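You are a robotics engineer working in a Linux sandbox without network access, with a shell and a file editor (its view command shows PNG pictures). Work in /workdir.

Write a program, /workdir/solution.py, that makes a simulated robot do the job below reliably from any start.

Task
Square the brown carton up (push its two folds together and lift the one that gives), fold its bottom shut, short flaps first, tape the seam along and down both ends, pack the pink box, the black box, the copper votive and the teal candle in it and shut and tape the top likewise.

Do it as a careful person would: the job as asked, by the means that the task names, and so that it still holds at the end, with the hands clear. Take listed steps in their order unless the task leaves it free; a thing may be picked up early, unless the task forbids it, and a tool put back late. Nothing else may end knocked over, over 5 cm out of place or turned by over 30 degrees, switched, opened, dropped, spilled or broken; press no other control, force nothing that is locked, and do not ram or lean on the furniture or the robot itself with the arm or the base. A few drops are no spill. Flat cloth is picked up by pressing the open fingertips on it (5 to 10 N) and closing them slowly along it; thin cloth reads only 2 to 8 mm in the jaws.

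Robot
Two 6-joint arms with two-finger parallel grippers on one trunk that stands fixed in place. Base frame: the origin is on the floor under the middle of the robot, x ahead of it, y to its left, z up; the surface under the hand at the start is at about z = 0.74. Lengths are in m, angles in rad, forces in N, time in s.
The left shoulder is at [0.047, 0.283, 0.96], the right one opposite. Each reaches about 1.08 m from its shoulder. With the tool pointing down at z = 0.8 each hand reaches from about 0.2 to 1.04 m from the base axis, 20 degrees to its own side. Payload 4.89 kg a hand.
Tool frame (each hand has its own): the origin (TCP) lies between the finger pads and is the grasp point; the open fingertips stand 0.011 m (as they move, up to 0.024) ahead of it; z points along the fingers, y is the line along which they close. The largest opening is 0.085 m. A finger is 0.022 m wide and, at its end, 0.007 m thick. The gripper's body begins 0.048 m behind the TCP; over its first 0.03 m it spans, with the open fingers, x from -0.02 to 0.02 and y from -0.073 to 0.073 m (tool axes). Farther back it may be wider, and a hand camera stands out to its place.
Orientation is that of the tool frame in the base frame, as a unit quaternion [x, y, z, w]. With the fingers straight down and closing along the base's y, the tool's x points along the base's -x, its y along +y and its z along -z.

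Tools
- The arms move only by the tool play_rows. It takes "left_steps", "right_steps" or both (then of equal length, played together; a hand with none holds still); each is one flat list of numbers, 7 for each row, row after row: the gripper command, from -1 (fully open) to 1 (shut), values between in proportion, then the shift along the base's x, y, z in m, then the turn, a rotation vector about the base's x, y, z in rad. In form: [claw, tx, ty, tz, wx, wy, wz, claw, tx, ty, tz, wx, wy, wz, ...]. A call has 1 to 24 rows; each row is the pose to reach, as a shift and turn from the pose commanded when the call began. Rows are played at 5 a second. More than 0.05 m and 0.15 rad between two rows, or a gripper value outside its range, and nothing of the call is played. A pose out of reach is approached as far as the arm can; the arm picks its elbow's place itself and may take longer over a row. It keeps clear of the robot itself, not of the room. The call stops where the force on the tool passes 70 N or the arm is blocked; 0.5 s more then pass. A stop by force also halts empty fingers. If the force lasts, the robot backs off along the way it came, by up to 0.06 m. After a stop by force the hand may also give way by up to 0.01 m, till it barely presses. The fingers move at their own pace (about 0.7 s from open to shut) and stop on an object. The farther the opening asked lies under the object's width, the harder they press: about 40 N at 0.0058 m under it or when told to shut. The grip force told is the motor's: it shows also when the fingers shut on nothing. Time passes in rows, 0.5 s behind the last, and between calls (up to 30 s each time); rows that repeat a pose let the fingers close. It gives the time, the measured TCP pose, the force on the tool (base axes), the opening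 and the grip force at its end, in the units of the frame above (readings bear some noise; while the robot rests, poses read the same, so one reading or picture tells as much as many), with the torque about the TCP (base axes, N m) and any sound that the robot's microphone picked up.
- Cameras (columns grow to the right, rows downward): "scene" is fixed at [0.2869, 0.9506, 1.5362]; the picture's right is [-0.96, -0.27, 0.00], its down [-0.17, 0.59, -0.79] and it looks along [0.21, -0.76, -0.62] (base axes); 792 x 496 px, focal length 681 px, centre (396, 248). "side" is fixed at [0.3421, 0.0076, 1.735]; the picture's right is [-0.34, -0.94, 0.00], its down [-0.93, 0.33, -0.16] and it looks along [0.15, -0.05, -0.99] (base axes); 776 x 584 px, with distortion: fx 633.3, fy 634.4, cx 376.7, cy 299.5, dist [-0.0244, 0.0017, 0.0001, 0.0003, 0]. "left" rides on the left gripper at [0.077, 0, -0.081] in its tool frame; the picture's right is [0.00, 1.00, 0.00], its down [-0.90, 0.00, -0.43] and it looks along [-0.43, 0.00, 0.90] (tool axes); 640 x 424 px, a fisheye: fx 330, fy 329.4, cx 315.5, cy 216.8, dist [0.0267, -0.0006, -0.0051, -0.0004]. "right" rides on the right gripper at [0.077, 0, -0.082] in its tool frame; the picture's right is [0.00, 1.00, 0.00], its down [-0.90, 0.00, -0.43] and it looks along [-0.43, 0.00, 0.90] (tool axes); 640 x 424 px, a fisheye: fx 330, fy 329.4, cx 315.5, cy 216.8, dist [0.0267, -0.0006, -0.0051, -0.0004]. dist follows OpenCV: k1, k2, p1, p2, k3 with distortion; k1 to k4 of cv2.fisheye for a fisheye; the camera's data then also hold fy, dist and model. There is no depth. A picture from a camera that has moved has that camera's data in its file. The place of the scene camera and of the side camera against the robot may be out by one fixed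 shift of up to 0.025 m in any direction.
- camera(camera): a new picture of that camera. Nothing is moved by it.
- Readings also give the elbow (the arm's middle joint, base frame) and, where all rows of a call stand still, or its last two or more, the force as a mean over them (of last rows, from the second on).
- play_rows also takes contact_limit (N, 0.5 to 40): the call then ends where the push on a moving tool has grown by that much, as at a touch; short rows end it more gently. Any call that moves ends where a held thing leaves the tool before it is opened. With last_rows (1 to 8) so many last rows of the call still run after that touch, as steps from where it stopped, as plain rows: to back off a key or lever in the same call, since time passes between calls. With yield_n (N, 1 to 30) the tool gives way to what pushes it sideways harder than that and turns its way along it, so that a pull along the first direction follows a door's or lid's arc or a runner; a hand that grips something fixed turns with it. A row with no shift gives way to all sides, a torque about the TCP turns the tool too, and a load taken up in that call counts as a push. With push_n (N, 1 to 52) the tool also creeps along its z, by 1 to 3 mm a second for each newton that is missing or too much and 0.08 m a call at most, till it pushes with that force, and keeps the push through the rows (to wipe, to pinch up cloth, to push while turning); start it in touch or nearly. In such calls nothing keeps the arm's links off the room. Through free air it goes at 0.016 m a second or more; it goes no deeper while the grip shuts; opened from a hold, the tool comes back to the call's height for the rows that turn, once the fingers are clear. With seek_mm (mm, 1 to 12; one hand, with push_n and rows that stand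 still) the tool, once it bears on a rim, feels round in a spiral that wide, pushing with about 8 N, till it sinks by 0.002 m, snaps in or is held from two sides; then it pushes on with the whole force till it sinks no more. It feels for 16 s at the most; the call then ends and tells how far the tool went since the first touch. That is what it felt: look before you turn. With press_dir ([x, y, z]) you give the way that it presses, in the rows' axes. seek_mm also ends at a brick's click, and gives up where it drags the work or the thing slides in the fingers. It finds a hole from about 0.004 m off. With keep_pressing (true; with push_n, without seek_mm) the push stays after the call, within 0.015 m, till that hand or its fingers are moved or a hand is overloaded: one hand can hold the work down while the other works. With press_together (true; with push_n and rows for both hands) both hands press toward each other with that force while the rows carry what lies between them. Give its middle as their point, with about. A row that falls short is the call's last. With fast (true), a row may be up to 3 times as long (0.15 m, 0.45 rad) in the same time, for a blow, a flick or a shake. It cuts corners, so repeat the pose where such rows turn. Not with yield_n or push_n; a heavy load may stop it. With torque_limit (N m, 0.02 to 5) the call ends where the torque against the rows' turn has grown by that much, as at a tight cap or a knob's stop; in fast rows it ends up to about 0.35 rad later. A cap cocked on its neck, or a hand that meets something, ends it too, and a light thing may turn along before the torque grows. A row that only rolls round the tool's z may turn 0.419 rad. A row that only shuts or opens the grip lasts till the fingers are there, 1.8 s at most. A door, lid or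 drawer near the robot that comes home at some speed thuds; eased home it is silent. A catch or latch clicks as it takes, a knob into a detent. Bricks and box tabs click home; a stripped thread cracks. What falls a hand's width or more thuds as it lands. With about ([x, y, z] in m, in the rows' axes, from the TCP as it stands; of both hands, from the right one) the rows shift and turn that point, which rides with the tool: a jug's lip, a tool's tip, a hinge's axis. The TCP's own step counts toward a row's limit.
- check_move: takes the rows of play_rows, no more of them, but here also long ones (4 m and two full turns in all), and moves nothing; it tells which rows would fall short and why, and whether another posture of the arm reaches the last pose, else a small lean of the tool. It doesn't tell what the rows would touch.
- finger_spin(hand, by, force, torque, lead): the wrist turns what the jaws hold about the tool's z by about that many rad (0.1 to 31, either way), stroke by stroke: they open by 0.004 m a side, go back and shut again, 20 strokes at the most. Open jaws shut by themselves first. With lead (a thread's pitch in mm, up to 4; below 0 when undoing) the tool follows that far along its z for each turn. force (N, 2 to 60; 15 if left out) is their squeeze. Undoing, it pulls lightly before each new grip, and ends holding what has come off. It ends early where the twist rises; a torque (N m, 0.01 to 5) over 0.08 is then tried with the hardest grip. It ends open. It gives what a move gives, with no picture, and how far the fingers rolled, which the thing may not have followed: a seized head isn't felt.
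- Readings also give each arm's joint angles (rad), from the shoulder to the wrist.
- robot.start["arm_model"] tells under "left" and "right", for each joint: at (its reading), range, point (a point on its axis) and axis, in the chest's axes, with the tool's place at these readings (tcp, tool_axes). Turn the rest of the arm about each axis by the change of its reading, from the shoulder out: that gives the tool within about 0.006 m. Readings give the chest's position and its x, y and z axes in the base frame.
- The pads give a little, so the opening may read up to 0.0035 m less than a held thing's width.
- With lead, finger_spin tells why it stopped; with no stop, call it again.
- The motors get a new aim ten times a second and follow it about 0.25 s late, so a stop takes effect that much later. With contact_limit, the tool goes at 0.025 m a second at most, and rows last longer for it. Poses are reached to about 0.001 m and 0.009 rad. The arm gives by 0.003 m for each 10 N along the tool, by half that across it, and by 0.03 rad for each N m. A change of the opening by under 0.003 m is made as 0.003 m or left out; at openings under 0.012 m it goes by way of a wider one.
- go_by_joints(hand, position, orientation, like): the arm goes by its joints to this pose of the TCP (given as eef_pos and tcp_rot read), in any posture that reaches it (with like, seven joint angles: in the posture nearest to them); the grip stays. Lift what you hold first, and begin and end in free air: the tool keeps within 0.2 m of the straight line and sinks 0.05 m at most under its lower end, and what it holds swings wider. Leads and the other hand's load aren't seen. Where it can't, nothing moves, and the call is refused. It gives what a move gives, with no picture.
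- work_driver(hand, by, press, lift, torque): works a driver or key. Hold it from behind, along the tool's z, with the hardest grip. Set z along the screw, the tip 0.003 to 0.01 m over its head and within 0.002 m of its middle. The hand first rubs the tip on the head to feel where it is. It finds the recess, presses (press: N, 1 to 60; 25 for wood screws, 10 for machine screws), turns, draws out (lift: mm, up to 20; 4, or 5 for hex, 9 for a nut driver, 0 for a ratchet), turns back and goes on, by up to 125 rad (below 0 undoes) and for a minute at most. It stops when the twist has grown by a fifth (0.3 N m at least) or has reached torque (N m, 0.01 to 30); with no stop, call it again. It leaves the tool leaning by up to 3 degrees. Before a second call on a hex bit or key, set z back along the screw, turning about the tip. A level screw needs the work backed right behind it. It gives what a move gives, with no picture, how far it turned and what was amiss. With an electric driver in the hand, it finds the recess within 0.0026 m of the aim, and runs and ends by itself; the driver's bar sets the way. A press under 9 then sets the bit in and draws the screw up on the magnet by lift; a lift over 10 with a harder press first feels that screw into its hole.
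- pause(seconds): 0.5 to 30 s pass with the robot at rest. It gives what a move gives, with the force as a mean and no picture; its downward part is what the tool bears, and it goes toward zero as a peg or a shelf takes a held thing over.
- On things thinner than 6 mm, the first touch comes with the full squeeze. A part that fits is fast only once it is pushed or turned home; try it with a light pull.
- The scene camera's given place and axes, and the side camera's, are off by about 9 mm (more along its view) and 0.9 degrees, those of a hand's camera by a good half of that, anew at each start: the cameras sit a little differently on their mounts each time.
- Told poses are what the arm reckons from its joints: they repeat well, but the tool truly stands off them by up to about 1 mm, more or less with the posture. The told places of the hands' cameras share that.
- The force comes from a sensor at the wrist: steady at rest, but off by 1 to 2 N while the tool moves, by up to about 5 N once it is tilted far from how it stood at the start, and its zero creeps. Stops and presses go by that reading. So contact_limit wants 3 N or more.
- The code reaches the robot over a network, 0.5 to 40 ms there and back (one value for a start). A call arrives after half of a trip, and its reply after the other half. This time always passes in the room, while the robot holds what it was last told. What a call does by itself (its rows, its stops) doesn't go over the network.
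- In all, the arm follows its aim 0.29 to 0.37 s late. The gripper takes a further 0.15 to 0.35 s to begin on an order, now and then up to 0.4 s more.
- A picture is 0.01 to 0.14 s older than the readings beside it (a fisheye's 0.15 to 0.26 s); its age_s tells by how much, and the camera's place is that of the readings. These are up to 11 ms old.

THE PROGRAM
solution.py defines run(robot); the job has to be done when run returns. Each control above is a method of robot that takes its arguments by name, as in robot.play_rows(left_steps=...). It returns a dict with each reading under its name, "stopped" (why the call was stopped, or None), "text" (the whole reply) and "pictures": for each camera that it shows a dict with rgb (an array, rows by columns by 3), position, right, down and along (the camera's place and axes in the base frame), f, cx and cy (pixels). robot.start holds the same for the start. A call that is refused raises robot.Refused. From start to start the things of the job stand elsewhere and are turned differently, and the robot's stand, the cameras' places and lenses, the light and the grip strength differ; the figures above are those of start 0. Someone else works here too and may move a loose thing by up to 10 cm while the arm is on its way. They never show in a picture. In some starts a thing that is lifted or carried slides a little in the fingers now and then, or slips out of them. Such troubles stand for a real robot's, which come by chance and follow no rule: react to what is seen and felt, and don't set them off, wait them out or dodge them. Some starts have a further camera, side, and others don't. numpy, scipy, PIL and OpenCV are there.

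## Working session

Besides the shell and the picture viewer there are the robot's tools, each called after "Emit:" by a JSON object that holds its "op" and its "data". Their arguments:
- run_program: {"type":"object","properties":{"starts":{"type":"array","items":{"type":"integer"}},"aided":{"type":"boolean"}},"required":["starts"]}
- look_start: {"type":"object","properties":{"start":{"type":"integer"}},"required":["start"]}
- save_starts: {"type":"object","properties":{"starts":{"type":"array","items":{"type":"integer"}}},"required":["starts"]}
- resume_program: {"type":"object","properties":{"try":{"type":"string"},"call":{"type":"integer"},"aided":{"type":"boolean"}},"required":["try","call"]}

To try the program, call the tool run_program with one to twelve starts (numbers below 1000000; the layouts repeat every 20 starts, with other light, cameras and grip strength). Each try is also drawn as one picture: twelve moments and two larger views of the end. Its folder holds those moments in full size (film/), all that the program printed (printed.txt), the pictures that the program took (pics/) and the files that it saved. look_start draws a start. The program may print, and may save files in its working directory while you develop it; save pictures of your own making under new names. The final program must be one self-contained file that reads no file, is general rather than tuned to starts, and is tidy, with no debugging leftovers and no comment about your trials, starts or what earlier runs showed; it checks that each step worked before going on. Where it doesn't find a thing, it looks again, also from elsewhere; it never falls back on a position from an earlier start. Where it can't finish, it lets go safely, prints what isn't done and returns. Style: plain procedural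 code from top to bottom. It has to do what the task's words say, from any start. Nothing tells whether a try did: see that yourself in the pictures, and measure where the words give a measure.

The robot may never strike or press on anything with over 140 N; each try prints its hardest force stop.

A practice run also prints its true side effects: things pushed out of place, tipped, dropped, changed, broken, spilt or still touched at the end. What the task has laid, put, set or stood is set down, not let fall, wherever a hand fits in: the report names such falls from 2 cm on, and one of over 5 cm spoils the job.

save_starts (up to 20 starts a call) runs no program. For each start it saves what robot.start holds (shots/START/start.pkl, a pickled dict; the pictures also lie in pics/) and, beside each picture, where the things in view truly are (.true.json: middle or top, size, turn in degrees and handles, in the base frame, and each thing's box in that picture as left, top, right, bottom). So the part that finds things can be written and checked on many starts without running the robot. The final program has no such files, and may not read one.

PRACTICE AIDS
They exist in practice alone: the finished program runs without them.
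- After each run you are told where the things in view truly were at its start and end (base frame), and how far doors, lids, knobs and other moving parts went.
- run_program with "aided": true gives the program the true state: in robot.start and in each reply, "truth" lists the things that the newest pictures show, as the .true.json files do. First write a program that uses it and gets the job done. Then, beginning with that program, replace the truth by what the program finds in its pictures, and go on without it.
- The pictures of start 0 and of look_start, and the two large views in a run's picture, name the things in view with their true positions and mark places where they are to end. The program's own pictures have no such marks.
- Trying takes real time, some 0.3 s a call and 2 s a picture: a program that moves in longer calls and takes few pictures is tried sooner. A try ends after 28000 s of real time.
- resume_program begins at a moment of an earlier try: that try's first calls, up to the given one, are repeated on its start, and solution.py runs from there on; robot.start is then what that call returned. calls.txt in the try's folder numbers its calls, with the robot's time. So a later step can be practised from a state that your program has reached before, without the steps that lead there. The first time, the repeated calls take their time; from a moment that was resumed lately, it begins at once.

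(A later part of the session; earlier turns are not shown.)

```bash
cd /workdir && cat src/p6_plan.py && cat src/p3_fit.py
```

```text
# ---------------------------------------------------------------- choosing where to work

def leg(left=None, right=None, gaps=(0, 0), load=None):
    """A stretch of work to be checked for room: each hand's poses and opening, and what the left hand carries.

    A left hand with no poses waits at AWAY."""
    poses = {hand: np.reshape(T, (-1, 4, 4)) for hand, T in zip(HANDS, (left, right)) if T is not None}
    return poses, dict(zip(HANDS, gaps)), {'left': load}


def least_room(frames, legs, blocks, least=None):
    """For each frame, the least room that the arms have on these legs; frames with none are not followed up."""
    least = np.full(len(frames), 0.04) if least is None else least.copy()
    for poses, gaps, loads in legs:
        alive = np.flatnonzero(least > 0)
        for part in np.array_split(alive, len(alive) // 400 + 1) if len(alive) else ():
            q = {hand: solve_joints(hand, frames[part, None] @ T) for hand, T in poses.items()}
            free = room({'left': solve_joints('left', AWAY), **q}, blocks, gaps, loads).min(1)
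            for angles in q.values():
                free[(np.abs(np.diff(angles, axis=1)) > 2.6).any((1, 2))] = -1
            least[part] = np.minimum(least[part], free)
    return least


def low_balls(legs, bulk):
    """Those balls, of the hands on these legs and of the carton's bulk, that come low enough to meet a good."""
    balls = np.concatenate([bulk] + [carried(T, hand_balls(gaps[hand])).reshape(-1, 4) for poses, gaps, _ in legs
                                     for hand, T in poses.items()])
    return balls[balls[:, 2] - balls[:, 3] < 0.085]


def goods_near(balls, margin):
    """For each good, whether it stands within this margin of balls[..., n, 4]."""
    return np.stack([ball_gap(balls, [W['blocks'][name]]) < margin for name in GOODS], -1)


def table_room(frames, x, y):
    """How far a rectangle of these half sizes stays inside the table's front and right edges."""
    corners = carried(inv(W['things']['table']) @ frames, np.c_[rectangle(-x, x, -y, y, 0), np.zeros(4)])
    return corners[..., :2].min((-1, -2))


def closing_legs(hinge, splay):
    short, straddle = short_flaps_path(hinge, splay), straddle_path(hinge)
    left, right = left_flap_path(hinge, splay), right_flap_path(hinge, splay)
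    return [leg(*zip(*short[:2], short[-1])), leg(short[-1][0], [straddle[0], straddle[-1]], (0, WIDE)),
            leg(left[:2] + left[-1:], straddle[-1], (0, WIDE)), leg(left[-1], right[:2] + right[-1:], (0, 0.06))]


def taping_legs(hinge):
    first = gun_approach(hinge)[2:] + [taping_pose(hinge, *at)
                                       for at in ((-0.135, -0.05, 15), (-0.122, -0.047, 15, 11), (-0.045, 0.012, -3))]
    second = [taping_pose(hinge, *at) for at in ((-0.04, 0.012, -5), (0.135, 0.01, -50), (0.124, -0.052, -50),
                                                 (0.124, -0.052, -50, -11), (0.125, -0.052, -35), (0.155, -0.046, -35))]
    return [leg(second, side_hold(hinge), (0.022, 0), gun_load(GUN_LEAN)),
            leg(first, right_flap_path(hinge, 0)[-1], (0.022, 0.06), gun_load(GUN_LEAN)),
            leg([truing_pose(hinge, gap) for gap in (0.07, 0)], right_flap_path(hinge, 0)[-1], (0.022, 0.06), gun_load(GUN_LEAN))]


def tumble_legs(spread):
    base = up(TABLE)
    paths = [inv(base) @ tumble_path(k, base, base, spread, 0.012)[0][::5] for k in (1, 0)]
    return [leg(*zip(up(0.06) @ path[0], *path), gaps=(0.06, 0.06)) for path in paths]


def packing_legs():
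    splays = [leg(*zip(*splay_path(UPRIGHT, out)[::6])) for out in (X, Y)]
    return splays + [leg(right=[up(h) @ packed_pose(name) @ good_grip(name) for h in (0, 0.2)], gaps=(0, 0.055))
                     for name in GOODS]


def stations():
    """The best places to fold, tape and pack the carton; each with the way to squeeze it and the low balls of that work."""
    spins = vec([turn(Z, yaw) for yaw in range(-8, 49, 4)])
    frames = np.concatenate([pose(place) @ spins for place in grid(0.54, 0.08, 0.2, 0.2, 0.01)])
    fixed = obstacles('carton', *GOODS)
    bulk = np.r_[box_balls(0.125, 0.1, 0.01, 0.26), box_balls(0.145, 0.12, 0.15, 0.19), box_balls(0.145, 0.09, 0.02, 0.2)]
    clear = np.concatenate([ball_gap(carried(part, bulk), fixed) for part in np.array_split(frames, 50)])
    least = np.minimum(table_room(frames, 0.115, 0.09), clear).clip(max=0.02)
    for hinge, spin in ((UPRIGHT, 0), (BOTTOM_UP, 0), (BOTTOM_UP, 4)):
        least = least_room(frames @ turn(Z, spin), taping_legs(hinge), obstacles('carton', 'gun', *GOODS), least)
    least = least_room(frames, closing_legs(UPRIGHT, 25) + closing_legs(BOTTOM_UP, 0) + packing_legs(), fixed, least)
    options = []
    for spread in (45, 32):
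        free = least_room(frames, tumble_legs(spread), fixed, least)
        merit = free + 2 * free.clip(max=0.008) + uniform_filter(free.clip(0).reshape(41, 41, -1), 5, mode='constant').ravel()
        balls = low_balls(tumble_legs(spread) + taping_legs(BOTTOM_UP), bulk)
        options += [(merit[i] - 0.006 * goods_near(carried(frames[i], balls), 0.012).sum(), frames[i], spread, balls)
                    for i in np.flatnonzero(free > 0)]
    best = []
    for _, frame, spread, balls in sorted(options, key=lambda option: -option[0]):
        if len(best) < 12 and not any(spread == other[1] and same_place(frame, other[0], 1.5) for other in best):
            best.append((frame, spread, carried(frame, balls)))
    return best


def upend_room(lying, station, slant, blocks):
    """The least room while the sleeve is taken from where it lies to the station, and the low balls of that."""
    frames = upend_frames(lying, station)
    pairs = [[frames[0] @ T for T in pinch_pair(slant, 0.085)]]
    pairs += [[frame @ T for T in pinch_pair(slant)] for frame in frames[:2] + frames[3::2] + frames[-1:]]
    legs = [leg(*zip(*pairs, [station @ T for T in pinch_pair(slant, 0.06)]), gaps=(0.046, 0.046))]
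    bulk = carried(vec(frames), box_balls(0.11, 0.085, 0.002, 0.26))
    free = min(least_room(np.eye(4)[None], legs, blocks)[0], ball_gap(bulk[1:], blocks).min())
    lowered = [({hand: up(-TABLE) @ T for hand, T in poses.items()}, gaps, loads) for poses, gaps, loads in legs]
    return free, low_balls(lowered, bulk[1:].reshape(-1, 4) - (0, 0, TABLE, 0)) + (0, 0, TABLE, 0)


def best_upending(lying, station, blocks):
    """That room and those balls for the best slant of the hands, and the slant."""
    return max(((*upend_room(lying, station, slant, blocks), slant) for slant in (45, 50, 56, 64)),
               key=lambda found: min(found[0], 0.02))


SQUARED = shift(0, -0.06, 0)


def choose_opening_place(flat, station, taken):
    """Where to square the flat carton up, as near as may be to where it lies.

    Also returns the goods in the way of that, and the low balls of that and of standing the carton on end."""
    frames = vec([pose(place) @ turn(Z, heading(flat) + spin) for place in grid(*flat[:2, 3], 0.16, 0.14, 0.02)
                  for spin in range(-32, 33, 8)])
    way, spin = norm(frames[:, :2, 3] - flat[:2, 3], axis=1), np.tile(np.abs(range(-32, 33, 8)), len(frames) // 9)
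    slid = way + spin > 1e-6
    fixed = obstacles('carton', *GOODS)
    sheet = vec([(x, y, 0.006, 0) for x in np.linspace(-0.131, 0.131, 10) for y in np.linspace(-0.185, 0.185, 14)])
    arcs = [squaring_pair(2, -0.006)] + [squaring_pair(angle, 0) for angle in (14, 45, 100)]
    legs = [leg(*zip(*arcs), gaps=(0.05, 0.05)), leg(right=pressing_path(), gaps=(0, 0.05))]
    least = np.where(slid, ball_gap(carried(frames, sheet), fixed) - 0.006, 1)
    least = least_room(frames, legs, fixed, np.minimum(least, table_room(frames, 0.07, 0.19)).clip(max=0.02))
    least[slid] = least_room(frames, [leg(*slide_pair(0.01))], fixed, least)[slid] - 0.006
    alive = np.flatnonzero(least > 0.002)
    near = goods_near(carried(frames[alive], low_balls(legs, sheet[:0])), 0.004)
    near[slid[alive]] |= goods_near(carried(frames[alive][slid[alive]], low_balls(legs, sheet)), 0.008)
    for share in (0.25, 0.5, 0.75):
        passing = vec([blend(flat, T, share) for T in frames[alive]]).reshape(-1, 4, 4)
        near |= goods_near(carried(passing, sheet), 0.0) & slid[alive, None]
    costs = slid[alive] + 8 * way[alive] + 0.02 * spin[alive] + 1.5 * (near & ~taken).sum(1) + 60 * (0.012 - least[alive]).clip(0)
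    options = []
    for k in np.argsort(costs):
        if options and costs[k] > min(option[0] for option in options):
            break
        frame = frames[alive[k]]
        free, balls = min((best_upending(frame @ SQUARED @ shift(0, aside, 0), station, fixed)[:2] for aside in (-0.018, 0.012)),
                          key=lambda found: found[0])
        if free > 0.002 and ball_gap(carried(blend(flat, frame, 0.5), sheet), fixed) > -0.002:
            more = goods_near(balls, 0.008) & ~near[k]
            options.append((costs[k] + 1.5 * (more & ~taken).sum() + 100 * max(0.015 - free, 0), frame, near[k],
                            np.r_[balls, carried(frame, low_balls(legs, sheet)), carried(blend(flat, frame, 0.5), sheet)]))
    if not options:
        raise Stuck('no place to square the carton up at')
    return min(options, key=lambda option: option[0])[1:]


def grasp_legs(name, hold):
    return [leg(right=[up(height) @ hold for height in (0, 0.03, 0.08, 0.2)], gaps=(0, GOODS[name][2] + 0.014))]


def choose_grasp(name, odd=False, but=(), blocked=()):
    """How a good is best gripped: its frame, turned, the hand's pose in that frame, and the room there.

    An odd grip, which will not do for packing, may be off the middle, shallow and tilted, and may brush other goods.
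    Poses like those in which the hand was blocked are left out."""
    _, length, _, height = GOODS[name]
    frames = vec([W['things'][name] @ turn(Z, spin) for spin in range(0, 360, 180 if length else 15)])
    oddities = itertools.product((0, -0.01, 0.01, -0.02, 0.02) if length else [0], (0, SPOTS[name][2] - 0.014), (0, -10, 10, -20))
    options = []
    for offset, rise, tilt in oddities if odd else [(0, 0, 0)]:
        hold = shift(offset, 0, rise) @ turn(Y, tilt, (0, 0, height - SPOTS[name][2])) @ good_grip(name)
        free = least_room(frames, grasp_legs(name, hold), obstacles(name, *but)) + 0.007 * odd
        free = least_room(frames, grasp_legs(name, hold), obstacles(*GOODS, *but), free)
        for T in blocked:
            free[norm((frames @ hold - T) @ (0.075, 0, -0.1, 1), axis=1) < 0.015] = -1
        twist = np.nan_to_num(np.abs(solve_joints('right', frames @ hold)[:, 5]), nan=9)
        merit = np.minimum(free, 0.012) - 0.0005 * twist - 0.1 * abs(offset) - 0.15 * rise - 0.0001 * abs(tilt) - (free < 0.002)
        options += zip(merit, frames, [hold] * len(frames), free)
    return max(options, key=lambda option: option[0])[1:]


def gun_room(frames, slant):
    """The room that the left hand has at this slant to take the gun up from each of these frames."""
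    hand = gun_grip(slant)
    return least_room(frames, [leg([hand, hand @ up(-0.06), up(0.05) @ hand @ up(-0.06), up(0.17) @ hand], gaps=(0.06, 0))],
                      obstacles('gun'))


def gun_slant(gun):
    """The most slanting hand that reaches the gun's handle."""
    return max(range(GUN_LEAN, -5, -5), key=lambda slant: min(gun_room(gun[None], slant)[0], 0.01))


def choose_drag():
    """The pose in which the shut left hand presses on the gun's hub, and the shortest way to where the handle can be gripped."""
    gun, blocks = W['things']['gun'], obstacles('gun')
    ways = grid(0, 0, 0.18, 0.18, 0.015) * (1, 1, 0)
    frames = vec([shift(way) @ gun for way in ways])
    free = np.maximum(gun_room(frames, 0), gun_room(frames, 10))
    free = np.min([free, table_room(frames, 0.06, 0.06), ball_gap(carried(frames, GUN_BALLS), blocks) + 0.01], 0)
    for share in (0.33, 0.67):
        free = np.minimum(free, ball_gap(carried(vec([shift(share * way) @ gun for way in ways]), GUN_BALLS), blocks) + 0.025)
    for way in sorted(ways[free > 0.015], key=norm)[:20]:
        hands = vec([tip(apply(gun, HUB), lean(tilt, way), turn(Z, spin)[:3, 0]) for tilt in (10, 25)
                     for spin in range(0, 360, 30)])
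        ends = [np.eye(4), up(0.06), shift(way), up(0.06) @ shift(way)]
        rooms = np.min([least_room(end @ hands, [leg(np.eye(4))], blocks) for end in ends], 0)
        if rooms.max() > 0.005:
            return hands[rooms.argmax()], way
    raise Stuck('no room to take the tape gun')


def open_carton(station):
    """The room that the carton takes while it is packed."""
    return hull(station, np.concatenate(carton_shape(UPRIGHT, 0, *[-25] * 4)) * (1.06, 1.08, 1))


def choose_parking(name):
    """A spot for a good that is out of the way of all the work, and where it can be set down and gripped again; or None."""
    _, length, width, height = GOODS[name]
    frames = vec([pose(place) @ turn(Z, spin) for place in table_places(0.015) for spin in range(0, 360, 30)])
    half, radius = max(length - width, 0) / 2, width * (0.65 if length else 0.5)
    ends = carried(frames, vec((half, 0, 0.01, radius), (-half, 0, 0.01, radius)))
    local = apply(inv(W['things']['table']), frames[:, :3, 3])
    least = np.min([ball_gap(ends, obstacles(name)) - 0.015, local[:, :2].min(1) - 0.035, 0.56 - local[:, 0]], 0).clip(max=0.012)
    least = least_room(frames, grasp_legs(name, good_grip(name)), obstacles(name) + [open_carton(W['station'])], least)
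    least = least_room(frames, grasp_legs(name, choose_grasp(name, True)[1]), obstacles(name), least)
    earlier = [other for other in list(GOODS)[:list(GOODS).index(name)] if other in W['blocks']]
    work = np.concatenate([W['work']] + [carried(np.matmul(*choose_grasp(other, True, ['carton', name])[:2]),
                                                 hand_balls(GOODS[other][2] + 0.014))
                                         for other in earlier])
    spread = work[:, 3] ** 2 - (work[:, 2] - TABLE - height - 0.01).clip(0) ** 2
    work = np.c_[work[:, :2], np.full(len(work), TABLE + 0.01), np.sqrt(spread.clip(0))][spread >= 0]
    for part in np.array_split(np.flatnonzero(least > 0), 20):
        least[part] = np.minimum(least[part], pair_gap(ends[part], work[None]) - 0.01)
    if least.max() <= 0.002:
        return None
    distance = norm(frames[:, :3, 3] - W['things'][name][:3, 3], axis=1)
    return frames[np.argmax(np.where(least > 0.002, least - 0.01 * distance, -1))]


def in_the_way(work, margin):
    """For each good, whether it is this near the work's balls or has too little room to be gripped beside the open carton."""
    carton, W['blocks']['carton'] = W['blocks']['carton'], open_carton(W['station'])
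    cramped = [choose_grasp(name, but=GOODS)[2] < margin * 0.4 for name in GOODS]
    W['blocks']['carton'] = carton
    return goods_near(work, margin) | cramped


def plan_parking(wanted, urgent):
    """Spots for as many of the wanted goods as can be moved, in the order of moving; each is noted as standing there."""
    waiting, moves = [name for name, flag in zip(GOODS, wanted) if flag], []
    while waiting:
        rooms = {name: choose_grasp(name, True)[2] for name in waiting}
        name = max(waiting, key=lambda name: rooms[name] + (rooms[name] > 0.012 and urgent[list(GOODS).index(name)]))
        waiting.remove(name)
        spot = choose_parking(name) if rooms[name] > 0.002 else None
        if spot is not None:
            moves.append((name, spot))
            place_thing(name, spot)
    return moves


def plan_clearing(upending):
    """The goods to put aside for the work at the station, with their spots; and whether that leaves none in the way."""
    W['work'] = W['work at the station']
    if upending:
        W['work'] = np.r_[W['work'], best_upending(W['things']['carton'], W['station'], obstacles('carton', *GOODS))[1]]
    things, blocks = dict(W['things']), dict(W['blocks'])
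    moves = plan_parking(in_the_way(W['work'], 0.005), goods_near(W['work'], 0.005))
    clear = not goods_near(W['work'], 0).any()
    W.update(things=things, blocks=blocks)
    return moves, clear


def plan_work():
    """Choose the station. Returns where to square the carton up, and the goods to put aside first with their spots."""
    things, blocks = W['things'], W['blocks']
    for W['station'], W['spread'], work in stations():
        W.update({'things': dict(things), 'blocks': dict(blocks), 'work at the station': work})
        try:
            place, near, more = choose_opening_place(things['flat'], W['station'], in_the_way(work, 0.012))
            W['work'] = np.r_[work, more]
            moves = plan_parking(in_the_way(work, 0.012) | near | goods_near(more, 0.008), near)
            place_carton('lying', place @ SQUARED)
            if all(name in dict(moves) for name, flag in zip(GOODS, near) if flag) and plan_clearing(True)[1]:
                return place, moves
        except Stuck:
            continue
        finally:
            W.update(things=things, blocks=blocks)
    raise Stuck('no place to work at')


# ---------------------------------------------------------------- finding things by their outlines

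def ramp(value, low, high):
    return np.clip((value - low) / (high - low), 0, 1)


def printed(light):
    """How much fine bright print there is about each pixel."""
    light = np.nan_to_num(light)
    return cv2.blur(cv2.morphologyEx(light, cv2.MORPH_TOPHAT, np.ones((5, 5))), (11, 11))


# How much a pixel looks like each kind of thing, from its log red/green, log blue/green and log brightness.
TONES = {
    'card': lambda r, b, l: ramp((r - b) * (1 + 2 * ramp(l, 0.3, 0.6)), 0.08, 0.38) * ramp(-b - 0.5 * r, -0.06, 0.03),
    'red': lambda r, b, l: ramp(r + 0.6 * b, 0.1, 0.55) * ramp(b, 0.3, 0.1),
    'pink': lambda r, b, l: ramp(r + b, 0.03, 0.13) * ramp(b, -0.03, 0.02) * ramp(l, -0.6, -0.3),
    'teal': lambda r, b, l: ramp(-r, 0.08, 0.38) * ramp(b, 0.2, 0.1),
    'black': lambda r, b, l: np.maximum(ramp(-l, 0.15, 0.65), ramp(printed(l), 0.03, 0.1)) * ramp(np.abs(r + b / 2), 0.15, 0.07),
    'copper': lambda r, b, l: ramp(r, 0.05, 0.25) * ramp(r + b, -0.04, 0.06) * ramp(b, 0.03, -0.02) * ramp(r, 0.8, 0.65),
    'grey': lambda r, b, l: ramp(np.hypot(r, b), 0.2, 0.08) * ramp(l, -0.7, -0.35),
    'paper': lambda r, b, l: ramp(l, 0.0, 0.25) * ramp(np.abs(r - b), 0.33, 0.22),
    'any': lambda r, b, l: np.dstack([2.5 * r, 2.5 * b, l]),
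}


def tone(view, kind):
    if kind not in view:
        red, green, blue = np.moveaxis(np.log(view['colours']), -1, 0)
        view[kind] = TONES[kind](red - green, blue - green, green).astype(np.float32)
    return view[kind]


def contrast(inner, outer, kind):
    return np.tanh(2 * norm(inner - outer, axis=-1)) if kind == 'any' else inner - outer


def rectangle(x0, x1, y0, y1, z):
    return vec((x0, y0, z), (x1, y0, z), (x1, y1, z), (x0, y1, z))


def disc(x, y, radius, z):
    angles = np.arange(0, 360, 15)
    return np.c_[x + radius * cos(angles), y + radius * sin(angles), np.full(24, z)]


def prism(top, depth):
    """The faces of a solid that reaches this far down from its top face."""
    return [top] + [vec(a, b, b - depth * Z, a - depth * Z) for a, b in zip(top, np.roll(top, -1, 0))]


def outline(faces):
    """Points along the faces' edges, as weights on the faces' corners; and for each its edge's way and outward way."""
    corners = np.concatenate(faces)
    spacing = np.ptp(corners, axis=0).max() / 24
    weights, ways, outs, first = [], [], [], 0
    for face in faces:
        for i, (a, b) in enumerate(zip(face, np.roll(face, -1, 0))):
            count, way, radial = int(norm(b - a) / spacing) + 1, unit(b - a), a - face.mean(0)
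            row = np.zeros((count, len(corners)))
            row[:, first + (i + 1) % len(face)] = (np.arange(count) + 0.5) / count
            row[:, first + i] = 1 - row.sum(1)
            weights.append(row)
            ways += [way] * count
            outs += [unit(radial - way * (radial @ way))] * count
        first += len(face)
    return np.concatenate(weights), vec(ways), vec(outs)


def silhouette(view, faces):
    filled = np.zeros(view['raw'].shape[:2], np.uint8)
    for face in faces:
        border = np.linspace(face, np.roll(face, -1, 0), 6, axis=1).reshape(-1, 3)
        cv2.fillPoly(filled, [np.round(project(view, border) * 16).astype(np.int32)], 1, shift=4)
    return filled


def cover(views, faces):
    """The views without what these faces fill."""
    return [dict({key: value for key, value in view.items() if key not in TONES},
                 colours=np.where(silhouette(view, faces)[..., None], np.float32('nan'), view['colours'])) for view in views]


def rim(view, faces, points, ways, outs):
    """The points' pixels and outward normals, and which of them lie on the solid's silhouette."""
    pixels = project(view, points)
    normals = unit(project(view, points + 0.001 * ways) - pixels)[:, ::-1] * [1, -1]
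    normals *= np.sign(np.sum(normals * (project(view, points + 0.001 * outs) - pixels), 1))[:, None]
    beyond = sample(silhouette(view, faces).astype(np.float32), pixels[:, None] + normals[:, None] * [[2.5], [4.5]])
    return pixels, normals, beyond.max(1) < 0.5


def grid(x, y, half_x, half_y, step):
    """Points on the table's plane round x, y."""
    xs, ys = (middle + step * np.arange(-round(half / step), round(half / step) + 1)
              for middle, half in ((x, half_x), (y, half_y)))
    return np.stack(np.meshgrid(xs, ys, [TABLE]), -1).reshape(-1, 3)


def search(faces, kind, views, places, yaws, inset, near=None):
    """The x, y and yaw at which the shape is most plainly of its kind inside and not outside, and its score.

    A solid is judged by the silhouette that it shows at the pose near; flat faces need no such pose."""
    weights, ways, outs = outline(faces)
    points = weights @ np.concatenate(faces)
    places = places[:, None]
    picks = [np.arange(len(points)) for _ in views]
    if near is not None:
        placed = [apply(near, face) for face in faces]
        picks = [np.flatnonzero(rim(view, placed, apply(near, points), ways @ near[:3, :3].T, outs @ near[:3, :3].T)[2])
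                 for view in views]

    def score(origins, axes, most):
        total, count, seen = np.zeros((3, len(origins)))
        for view, pick in zip(views, picks):
            pick = pick[np.linspace(0, len(pick) - 1, min(most, len(pick))).astype(int)]
            if len(pick):
                inner, outer = (sample(tone(view, kind), project(view, origins + (points + s * inset * outs)[pick] @ axes))
                                for s in (-1, 1))
                steps = contrast(inner, outer, kind)
                total += np.nansum(steps, 1)
                count += np.isfinite(steps).sum(1) + 0.1 * len(pick)
                seen = np.maximum(seen, np.isfinite(steps).mean(1))
        return total / np.maximum(count, 1), 0.2 + 0.8 * seen

    turns = np.stack([turn(Z, yaw)[:3, :3].T for yaw in yaws])
    rough = np.stack([np.multiply(*score(places, axes, 12)) for axes in turns])
    which_yaw, which_place = np.unravel_index(np.argsort(-rough, axis=None)[:400], rough.shape)
    fine, weight = score(places[which_place], turns[which_yaw], 100)
    best = np.argmax(fine * weight)
    return vec(*places[which_place[best], 0, :2], yaws[which_yaw[best]]), fine[best]


def fit(shape, kind, views, start, trust=(), reaches=(10, 6, 3, 3), frame=flat_pose):
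    """Move a shape (x, y, yaw, then the shape's own values, each known to about trust) onto its edges in the views.

    Returns the values, and the share of its visible outline that then lies on an edge."""
    def faces_at(values):
        return [apply(frame(*values[:3]), face) for face in shape(*values[3:])]

    values = vec(start)
    scale = vec(0.05, 0.05, 30, *trust)
    for reach in reaches:
        faces = faces_at(values)
        weights, ways, outs = outline(faces)
        offsets = np.arange(-reach - 1.5, reach + 1.6, 0.5)
        middles, edges, visible = offsets[3:-3], [], 0
        for view in views:
            pixels, normals, outside = rim(view, faces, weights @ np.concatenate(faces), ways, outs)
            across = pixels[:, None] + offsets[:, None] * normals[:, None]
            profile = sample(tone(view, kind), across)
            drop = contrast(profile[:, :-6], profile[:, 6:], kind)
            if kind == 'any' and np.ptp(faces[0][:, 2]) < 0.001:
                outside |= weights[:, :len(faces[0])].any(1)
            elif kind == 'card' and reach < 7:
                colours = sample(tone(view, 'any'), across)
                drop = np.maximum(drop, profile[:, :-6] * contrast(colours[:, :-6], colours[:, 6:], 'any'))
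            outside &= np.isfinite(drop).all(1)
            drop = np.nan_to_num(drop).clip(0)
            peak = middles[(drop * (1 - 0.4 * np.abs(middles) / reach)).argmax(1)]
            drop = drop ** 2 * (np.abs(middles - peak[:, None]) < 2.1)
            found = pixels + normals * (drop @ middles / (drop.sum(1) + 1e-9))[:, None]
            good = outside & (drop.max(1) > 0.06)
            edges.append((view, weights[good], found[good], normals[good]))
            visible += outside.sum()

        def misses(trial):
            corners = np.concatenate(faces_at(trial))
            return np.concatenate([np.sum((project(view, w @ corners) - found) * normals, 1) for view, w, found, normals in edges]
                                  + [(trial - start) / scale])

        values = least_squares(misses, values, x_scale=scale, loss='cauchy', f_scale=reach / 4, max_nfev=12).x
    return values, (np.abs(misses(values)[:-len(values)]) < 1.8).sum() / (visible + 5)


# ---------------------------------------------------------------- the things

# Half the carton's length and width between its walls' middles, the flaps' length, and the height of the
# long flaps' hinges when it stands on its open top flaps and when it stands on its shut bottom.
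LONG, SHORT, FLAP, BOTTOM_UP, UPRIGHT = 0.107, 0.082, 0.081, 0.182, 0.105
LYING = pose((0.1315, 0, 0.0837), np.c_[Y, -Z, -X])

# name: (tone, length (0 if round), width, height)
GOODS = {'pink box': ('pink', 0.09, 0.048, 0.046), 'black box': ('black', 0.08, 0.045, 0.034),
         'copper votive': ('copper', 0, 0.05, 0.062), 'teal candle': ('teal', 0, 0.048, 0.066)}


def flat_shape():
    return (prism(rectangle(-0.1315, 0.1315, -0.182, 0.022, 0.012), 0.009)
            + prism(rectangle(-0.1315, 0.1315, 0, 0.182, 0.0035), 0.0035)
            + [rectangle(-0.128, 0.128, 0.02, 0.182, 0.009), rectangle(-0.05, 0.05, -0.186, 0.186, 0.008)])


def carton_shape(hinge, shear, *bends):
    """The set-up carton with its upper flaps (far, left, near, right) bent inward by so many degrees."""
    skew = np.eye(3)
    skew[1, 0] = np.tan(np.radians(shear))
    faces = []
    for out, bend in zip((X, Y, -X, -Y), bends):
        along = np.cross(Z, out)
        half, width, top = (LONG, SHORT, hinge - 0.0035) if out[0] else (SHORT, LONG, hinge)
        crease, way = out * (half + 0.001) + top * Z, FLAP * (Z * cos(bend) - out * sin(bend))
        faces.append(vec([crease + s * (width + 0.001) * along - z * Z
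                          for s, z in ((-1, 0), (1, 0), (1, top), (-1, top))]) @ skew)
        faces.append(vec([crease + s * (width - 0.005) * along + k * way for s, k in ((-1, 0), (1, 0), (1, 1), (-1, 1))]) @ skew)
    return faces


def good_shape(name):
    _, length, width, height = GOODS[name]
    if length:
        return prism(rectangle(-length / 2, length / 2, -width / 2, width / 2, height), height)
    return prism(disc(0, 0, width / 2, height), 0.01)


def gun_shape():
    return [disc(0.037, 0.0095, 0.0385, 0.054)] + prism(rectangle(-0.1535, -0.027, -0.029, -0.007, 0.041), 0.024)


def on_side(name):
    """The frame of a round good that lies with its top toward x, in a frame on the table under its middle."""
    return pose((-GOODS[name][3] / 2, 0, GOODS[name][2] / 2), np.c_[Y, Z, X])


def on_rim(pitch):
    """The frame of the gun when it stands on its roll's rim and its handle's end, in a frame on the table under the roll."""
    axes = np.c_[(cos(pitch), 0, sin(pitch)), (sin(pitch), 0, -cos(pitch)), Y]
    return pose(0.0555 * Z - axes @ (0.037, 0.0095, 0.029), axes)


def tipped(T):
    return T[2, 2] < 0.5


def leaflet_shape():
    return [vec((-0.0965, -0.21, 0.002), (0.053, -0.21, 0.265), (0.053, 0.21, 0.265), (-0.0965, 0.21, 0.002))]


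def table_shape():
    return [rectangle(0, 0.6, 0, 0.9, 0)]


def hull(T, points):
    """An obstacle, as the planes round these points of frame T."""
    return np.unique(ConvexHull(apply(T, points)).equations.round(6), axis=0)


def place_thing(name, T):
    """Note where a thing is, and the room that it takes."""
    if name in GOODS and not GOODS[name][1] and not tipped(T):
        T = pose(T[:3, 3])
    W['things'][name] = T
    if name in GOODS:
        top = good_shape(name)[0] if GOODS[name][1] else disc(0, 0, GOODS[name][2] * 0.53, GOODS[name][3])[::3]
        W['blocks'][name] = hull(T, np.r_[top, top * (1, 1, 0)])
    elif name == 'gun':
        rim = (-0.155, -0.031), (-0.155, -0.005), (0.02, 0.066), (0.06, 0.066), (0.1, 0.03), (0.158, -0.04), (0.15, -0.067)
        W['blocks'][name] = hull(T, [(x, y, z) for x, y in rim for z in (0, 0.058)])
    elif name == 'leaflet':
        W['blocks'][name] = hull(T, np.r_[rectangle(-0.1, 0.1, -0.212, 0.212, 0), rectangle(0.051, 0.06, -0.212, 0.212, 0.268)])
    elif name == 'table':
        W['blocks']['lamp beside it'] = block(T @ shift(0.455, -0.28, -0.7), (0.065, 0.365, 1.015))
        W['blocks']['wall behind it'] = block(T @ shift(0.735, 0.3, -0.7), (0.2, 2, 2))
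        W['blocks']['its far end'] = hull(T, np.r_[rectangle(0, 0.6, 0.86, 1.7, 0), rectangle(0, 0.6, 1.15, 1.7, 0.35)])
    elif name == 'flat':
        W['blocks']['carton'] = block(T, (0.263, 0.372, 0.013))
```

```bash
cd /workdir && sed -n 1,330p src/p7_job.py
```

```text
# ---------------------------------------------------------------- feeling the way

NOTHING = np.zeros((0, 4))


def both(frame, path):
    """The left and the right hand's poses along a path of pairs in this frame."""
    return [[frame @ pair[i] for pair in path] for i in (0, 1)]


def nudged(hand, way):
    return shift(way) @ W['aim'][hand]


def bear(hand, way, wanted, tare, most=0.008, stiffness=2500):
    """Move a hand along way till it presses with about the wanted force. Returns how far that was."""
    gone = 0
    for _ in range(9):
        lack = wanted - (tare - force(hand)) @ way
        step = np.clip(np.clip(lack / stiffness, -0.003, 5 / stiffness), -most - gone, most - gone)
        if -2.5 < lack < 0.8 or abs(step) < 0.0003:
            break
        must(move(**{hand: nudged(hand, step * way)}, hold=2), 'pressing')
        gone += step
    return gone


def withdraw(*hands, height=0.1):
    """Draw hands back along their fingers and up."""
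    back = {hand: W['aim'][hand] @ up(-0.04) for hand in hands}
    must(move(**{hand: [T, up(height - 0.04) @ T] for hand, T in back.items()}, step=0.03), 'withdrawing')


def bring(hand, goal, name):
    """Take what a hand holds up to the goal's height and then there. Returns whether the hand still holds it."""
    try:
        rise = goal[2, 3] - W['aim'][hand][2, 3]
        if rise > 0.02 and name in GOODS:
            must(move(**{hand: nudged(hand, rise * Z)}, step=0.025), 'lifting the ' + name)
        if gripping(hand):
            travel(**{'left': AWAY, hand: goal}, but=[name])
    except Stuck:
        if gripping(hand):
            raise
    return gripping(hand)


# ---------------------------------------------------------------- the goods

def short_of(hand, T):
    return norm(W['at'][hand][:3, 3] - T[:3, 3])


def pick_up(name, odd=False):
    """Lift a good with the right hand. Returns False if the hand has no room for that."""
    _, length, width, _ = GOODS[name]
    blocked = []
    for _ in range(8):
        frame, hold, free = choose_grasp(name, odd, blocked=blocked)
        trace('grasp', name, frame, hold[:3, 3], free)
        if free < 0.002 or len(blocked) > 2:
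            return False
        before = W['things'][name]
        travel(left=AWAY, right=up(0.09) @ frame @ hold, right_gap=width + 0.014)
        if not still_there(name):
            continue
        now = W['things'][name]
        frame = shift(now[:3, 3] - before[:3, 3]) @ turn(Z, wrap(heading(now) - heading(before), 180), before[:3, 3]) @ frame
        hand = frame @ hold
        move(right=up(0.055) @ hand, hold=1)
        if move(right=hand, contact_limit=7) and short_of('right', hand) > 0.004:
            blocked.append(hand)
        else:
            grip(right=width - 0.003)
            if grip_force('right') < (4.5 if length else 10):
                grip(right=width - 0.006)
            if gripping('right'):
                lower = good_shape(name)[0] * (1, 1, 0.2)
                W['load']['right'] = carried(inv(hold), np.c_[lower, np.full(len(lower), 0.012)])
                W['held'] = name, frame, hold
                if not move(right=up(0.12) @ hand, step=0.02, hold=1) and gripping('right'):
                    return True
                del W['load']['right']
        grip(right=width + 0.014)
        must(move(right=up(0.12) @ hand), 'leaving the ' + name)
    raise Stuck('the %s could not be picked up' % name)


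def put_down(target=None, height=0.1):
    """Take the held good to that height over the target (or over where it stood) and set it down.

    Returns 'down', 'lost', or 'blocked' if it is still held."""
    name, home, hold = W['held']
    hand = (home if target is None else target) @ hold
    if bring('right', up(height) @ hand, name):
        move(right=up(-0.008) @ hand, contact_limit=5)
        trace('set down', W['at']['right'][2, 3] - hand[2, 3])
        if gripping('right') and short_of('right', hand) > 0.02:
            must(move(right=up(height) @ hand, step=0.02), 'lifting the ' + name)
            return 'blocked'
    there = gripping('right') or short_of('right', hand) < 0.02
    del W['load']['right']
    grip(right=GOODS[name][2] + 0.008)
    back = W['aim']['right'] @ up(-0.04)
    must(move(right=[back, up(max(0, hand[2, 3] + height - back[2, 3])) @ back], step=0.025, hold=2), 'leaving the ' + name)
    return 'down' if there else 'lost'


def nearest_good(name):
    others = [other for other in GOODS if other != name and other in W['blocks']]
    if not others:
        raise Stuck('no room to grip the ' + name)
    return min(others, key=lambda other: norm(W['things'][other][:3, 3] - W['things'][name][:3, 3]))


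def set_aside(name, spot=None):
    """Move a good out of the way, to this spot or to any. Returns False if there is no room for that."""
    for _ in range(4):
        spot = choose_parking(name) if spot is None else spot
        trace('parking', name, spot)
        if spot is None or not pick_up(name, True):
            return False
        result = put_down(spot)
        if result == 'down':
            place_thing(name, spot)
            return True
        if result == 'blocked':
            put_down()
        look_over_goods()
        spot = None
    raise Stuck('the %s could not be put aside' % name)


def clear_station(upending):
    for _ in range(3):
        if all(set_aside(name, spot) for name, spot in plan_clearing(upending)[0]):
            return


def look_over_goods():
    for name in GOODS:
        if name in W['blocks']:
            find_again(name)


# ---------------------------------------------------------------- squaring the carton up

def make_room():
    """Choose where to work, and move the goods that are in the way there. Returns where to square the carton up."""
    for _ in range(4):
        place, moves = plan_work()
        trace('station', W['station'], W['spread'], 'place', place, [name for name, _ in moves])
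        stuck = next((name for name, spot in moves if not set_aside(name, spot)), None)
        if stuck is None:
            return place
        if not set_aside(nearest_good(stuck)):
            break
    raise Stuck('the goods could not be moved out of the way')


def slide_flat(place):
    """Press on the flat carton with both hands and slide it there."""
    travel(*[W['things']['flat'] @ T for T in slide_pair(0.07)], left_gap=0, right_gap=0)
    if not still_there('flat'):
        return False
    flat = W['things']['flat']
    must(move(*both(flat, [slide_pair(0.03)]), hold=2), 'coming down on the carton')
    tares = {hand: force(hand) for hand in HANDS}
    must(move(*both(flat, [slide_pair(0.009)]), step=0.008, hold=2), 'pressing on the carton')
    for hand in HANDS:
        bear(hand, -Z, 7, tares[hand], 0.005)
    pressing = [inv(flat) @ W['aim'][hand] for hand in HANDS]
    must(move(*[[blend(flat, place, share) @ T for share in np.linspace(0.2, 1, 5)] for T in pressing], step=0.008, hold=1),
         'sliding the carton')
    place_thing('flat', place)
    must(move(*both(place, [slide_pair(0.07)]), step=0.02), 'leaving the carton')
    return True


def bend_walls(flat):
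    """Raise the flat carton's upper fold, and press its walls over as far as they go, so that they spring back to square.

    Returns False if the folds were missed."""
    def arc(angles, squeezes):
        return both(flat, [squaring_pair(*at) for at in zip(angles, squeezes)])

    across = flat[:3, 1]
    must(move(*arc([2], [-0.005]), step=0.02, hold=2), 'going to the folds')
    tare = force('left')
    must(move(*arc([2], [0.0088]), step=0.003, hold=1), 'pushing the folds together')
    must(move(*arc([5, 8, 11, 14], [0.0088] * 4), step=0.015, hold=2), 'lifting the fold')
    if (force('left') - tare) @ across < 10:
        return False
    angles = np.arange(18, 101, 4.1)
    stop = move(*arc(angles, np.interp(angles, (14, 30, 45), (0.0088, 0.0007, 0))), step=0.015, hold=1)
    if stop and W['at']['right'][2, 3] < TABLE + 0.15:
        return False
    away = nudged('left', 0.04 * across)
    must(move(left=[away, shift(0.08 * across + 0.15 * Z) @ away]), 'leaving the fold')
    pressing = [flat @ T for T in pressing_path()]
    must(move(right=pressing, step=0.012, hold=19), 'bending the walls over')
    must(move(right=[pressing[2], up(0.005) @ pressing[1], up(0.025) @ pressing[0]], step=0.02), 'letting the walls spring back')
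    return True


def square_up():
    """Make room, bring the flat carton to its place, and open it to a sleeve that lies on a long wall."""
    place = make_room()
    for _ in range(7):
        flat = W['things']['flat']
        if norm(flat[:3, 3] - place[:3, 3]) > 0.008 or abs(heading(flat) - heading(place)) > 2.5:
            if not slide_flat(place):
                place = make_room()
                continue
        travel(*[W['things']['flat'] @ up(0.06) @ T for T in squaring_pair(2, -0.005)], left_gap=0.05, right_gap=0.05)
        if not still_there('flat'):
            place = make_room()
            continue
        flat = W['things']['flat']
        if norm(flat[:3, 3] - place[:3, 3]) > 0.008 or abs(heading(flat) - heading(place)) > 2.5:
            continue
        bent = bend_walls(flat)
        if bent:
            place_carton('lying', flat @ SQUARED)
        must(move(**{hand: nudged(hand, 0.01 * SIDE[hand] * flat[:3, 1] + 0.07 * Z) for hand in HANDS}), 'leaving the folds')
        if bent and see_carton('lying'):
            return
        find_again('flat')
    raise Stuck('the carton did not square up')


# ---------------------------------------------------------------- turning the carton

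def carry_carton(path):
    """Both hands take the carton along a path of pairs, and back if it meets something. Returns whether they got there."""
    W['load'] = dict.fromkeys(HANDS, NOTHING)
    stop = move(*zip(*path[1:-1]), step=0.022) or move(*[up(0.02) @ T for T in path[-1]], contact_limit=12)
    if not stop:
        move(*path[-1], step=0.012, hold=2)
    elif 'held thing left' not in stop:
        reached = np.argmin([norm(pair[0] - W['aim']['left']) for pair in path[:-1]])
        move(*zip(*path[reached::-1]), step=0.015)
    W['load'] = {}
    return not stop


def stand_on_end():
    """Take the sleeve by its short bottom flaps and stand it at the station, bottom up."""
    for _ in range(6):
        clear_station(True)
        lying = W['things']['carton']
        slant = best_upending(lying, W['station'], obstacles('carton'))[2]
        frames = upend_frames(lying, up(0.001) @ W['station'])
        travel(*[frames[0] @ T for T in pinch_pair(slant, 0.085, W['shear'])], left_gap=0.046, right_gap=0.046)
        if not still_there('carton'):
            continue
        pinch = [frames[0] @ T for T in pinch_pair(slant, 0, W['shear'])]
        if not move(*pinch, contact_limit=8) or max(map(short_of, HANDS, pinch)) < 0.01:
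            grip(left=0, right=0)
            grips = [inv(frames[0]) @ W['aim'][hand] for hand in HANDS]
            if min(map(opening, HANDS)) > 0.0008 and carry_carton([[frame @ T for T in grips] for frame in frames]):
                place_carton('sleeve', W['station'])
        grip(left=0.03, right=0.03)
        must(move(*[W['aim'][hand] @ up(-0.07) for hand in HANDS], step=0.025), 'leaving the flaps')
        state = see_carton('sleeve', 'lying')
        if state == 'sleeve':
            return clear_station(False)
        if state is None:
            break
        look_over_goods()
    raise Stuck('the carton could not be stood on end')


def turn_over():
    """Squeeze the carton between both hands and turn it upright, in two quarter turns."""
    states = ('bottom shut', 'on end', 'open')
    k = 0
    for _ in range(7):
        start = W['things']['carton']
        hover, near, tight = (tumble_path(k, start, up(0.001) @ W['station'], W['spread'], gap)[0]
                              for gap in (0.03, 0.012, -0.002))
        travel(*[up(0.06) @ T for T in hover[0]], left_gap=0.06, right_gap=0.06)
        if not still_there('carton'):
            clear_station(False)
            continue
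        must(move(*near[0], step=0.02, hold=2), 'going to the walls')
        must(move(*tight[0], step=0.005, hold=2), 'squeezing the walls')
        if carry_carton(tight):
            place_carton(states[k + 1], W['station'])
        across = unit(W['aim']['left'][:3, 3] - W['aim']['right'][:3, 3])
        must(move(*[[nudged(hand, SIDE[hand] * out * across + height * Z)
                     for out, height in ((0.01, 0), (0.03, 0), (0.05, 0.08))] for hand in HANDS],
                  step=0.02), 'leaving the walls')
        state = see_carton(states[k + 1], states[k])
        if state is None:
            break
        if state == states[k]:
            look_over_goods()
            clear_station(False)
        k = states.index(state)
        if k == 2:
            return
    raise Stuck('the carton could not be turned over')


# ---------------------------------------------------------------- shutting and taping

def splay_flaps(hinge):
    """Bend the upper flaps outward, so that they are clear of each other and a hand has room between them."""
    frame, state = W['things']['carton'], 'splayed sleeve' if hinge == BOTTOM_UP else 'splayed'
    for out in (X, Y):
        path = splay_path(hinge, out)
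        travel(*[frame @ T for T in path[0]], left_gap=0, right_gap=0)
        must(move(*both(frame, path[1:2]), step=0.02), 'going between the flaps')
        must(move(*both(frame, path[2:]), step=0.01, hold=2), 'bending the flaps out')
        must(move(*both(frame, [up(height) @ path[4] for height in (0.03, 0.05)]), step=0.015), 'leaving the flaps')
    place_carton(state, frame)
    if not see_carton(state):
        raise Stuck('the open carton is not to be found')


def fold_flaps(hinge):
    """Fold the short flaps, then the long ones; the right hand ends holding all of them down."""
    for _ in range(3):
        frame, splay = W['things']['carton'], max(0, -W['bends'].min())
        short = short_flaps_path(hinge, splay)
        travel(*[frame @ T for T in short[0]], left_gap=0, right_gap=0)
        must(move(*both(frame, short[1:2]), step=0.025), 'going to the short flaps')
        if not move(*both(frame, short[2:5]), step=0.01, contact_limit=20):
            break
```

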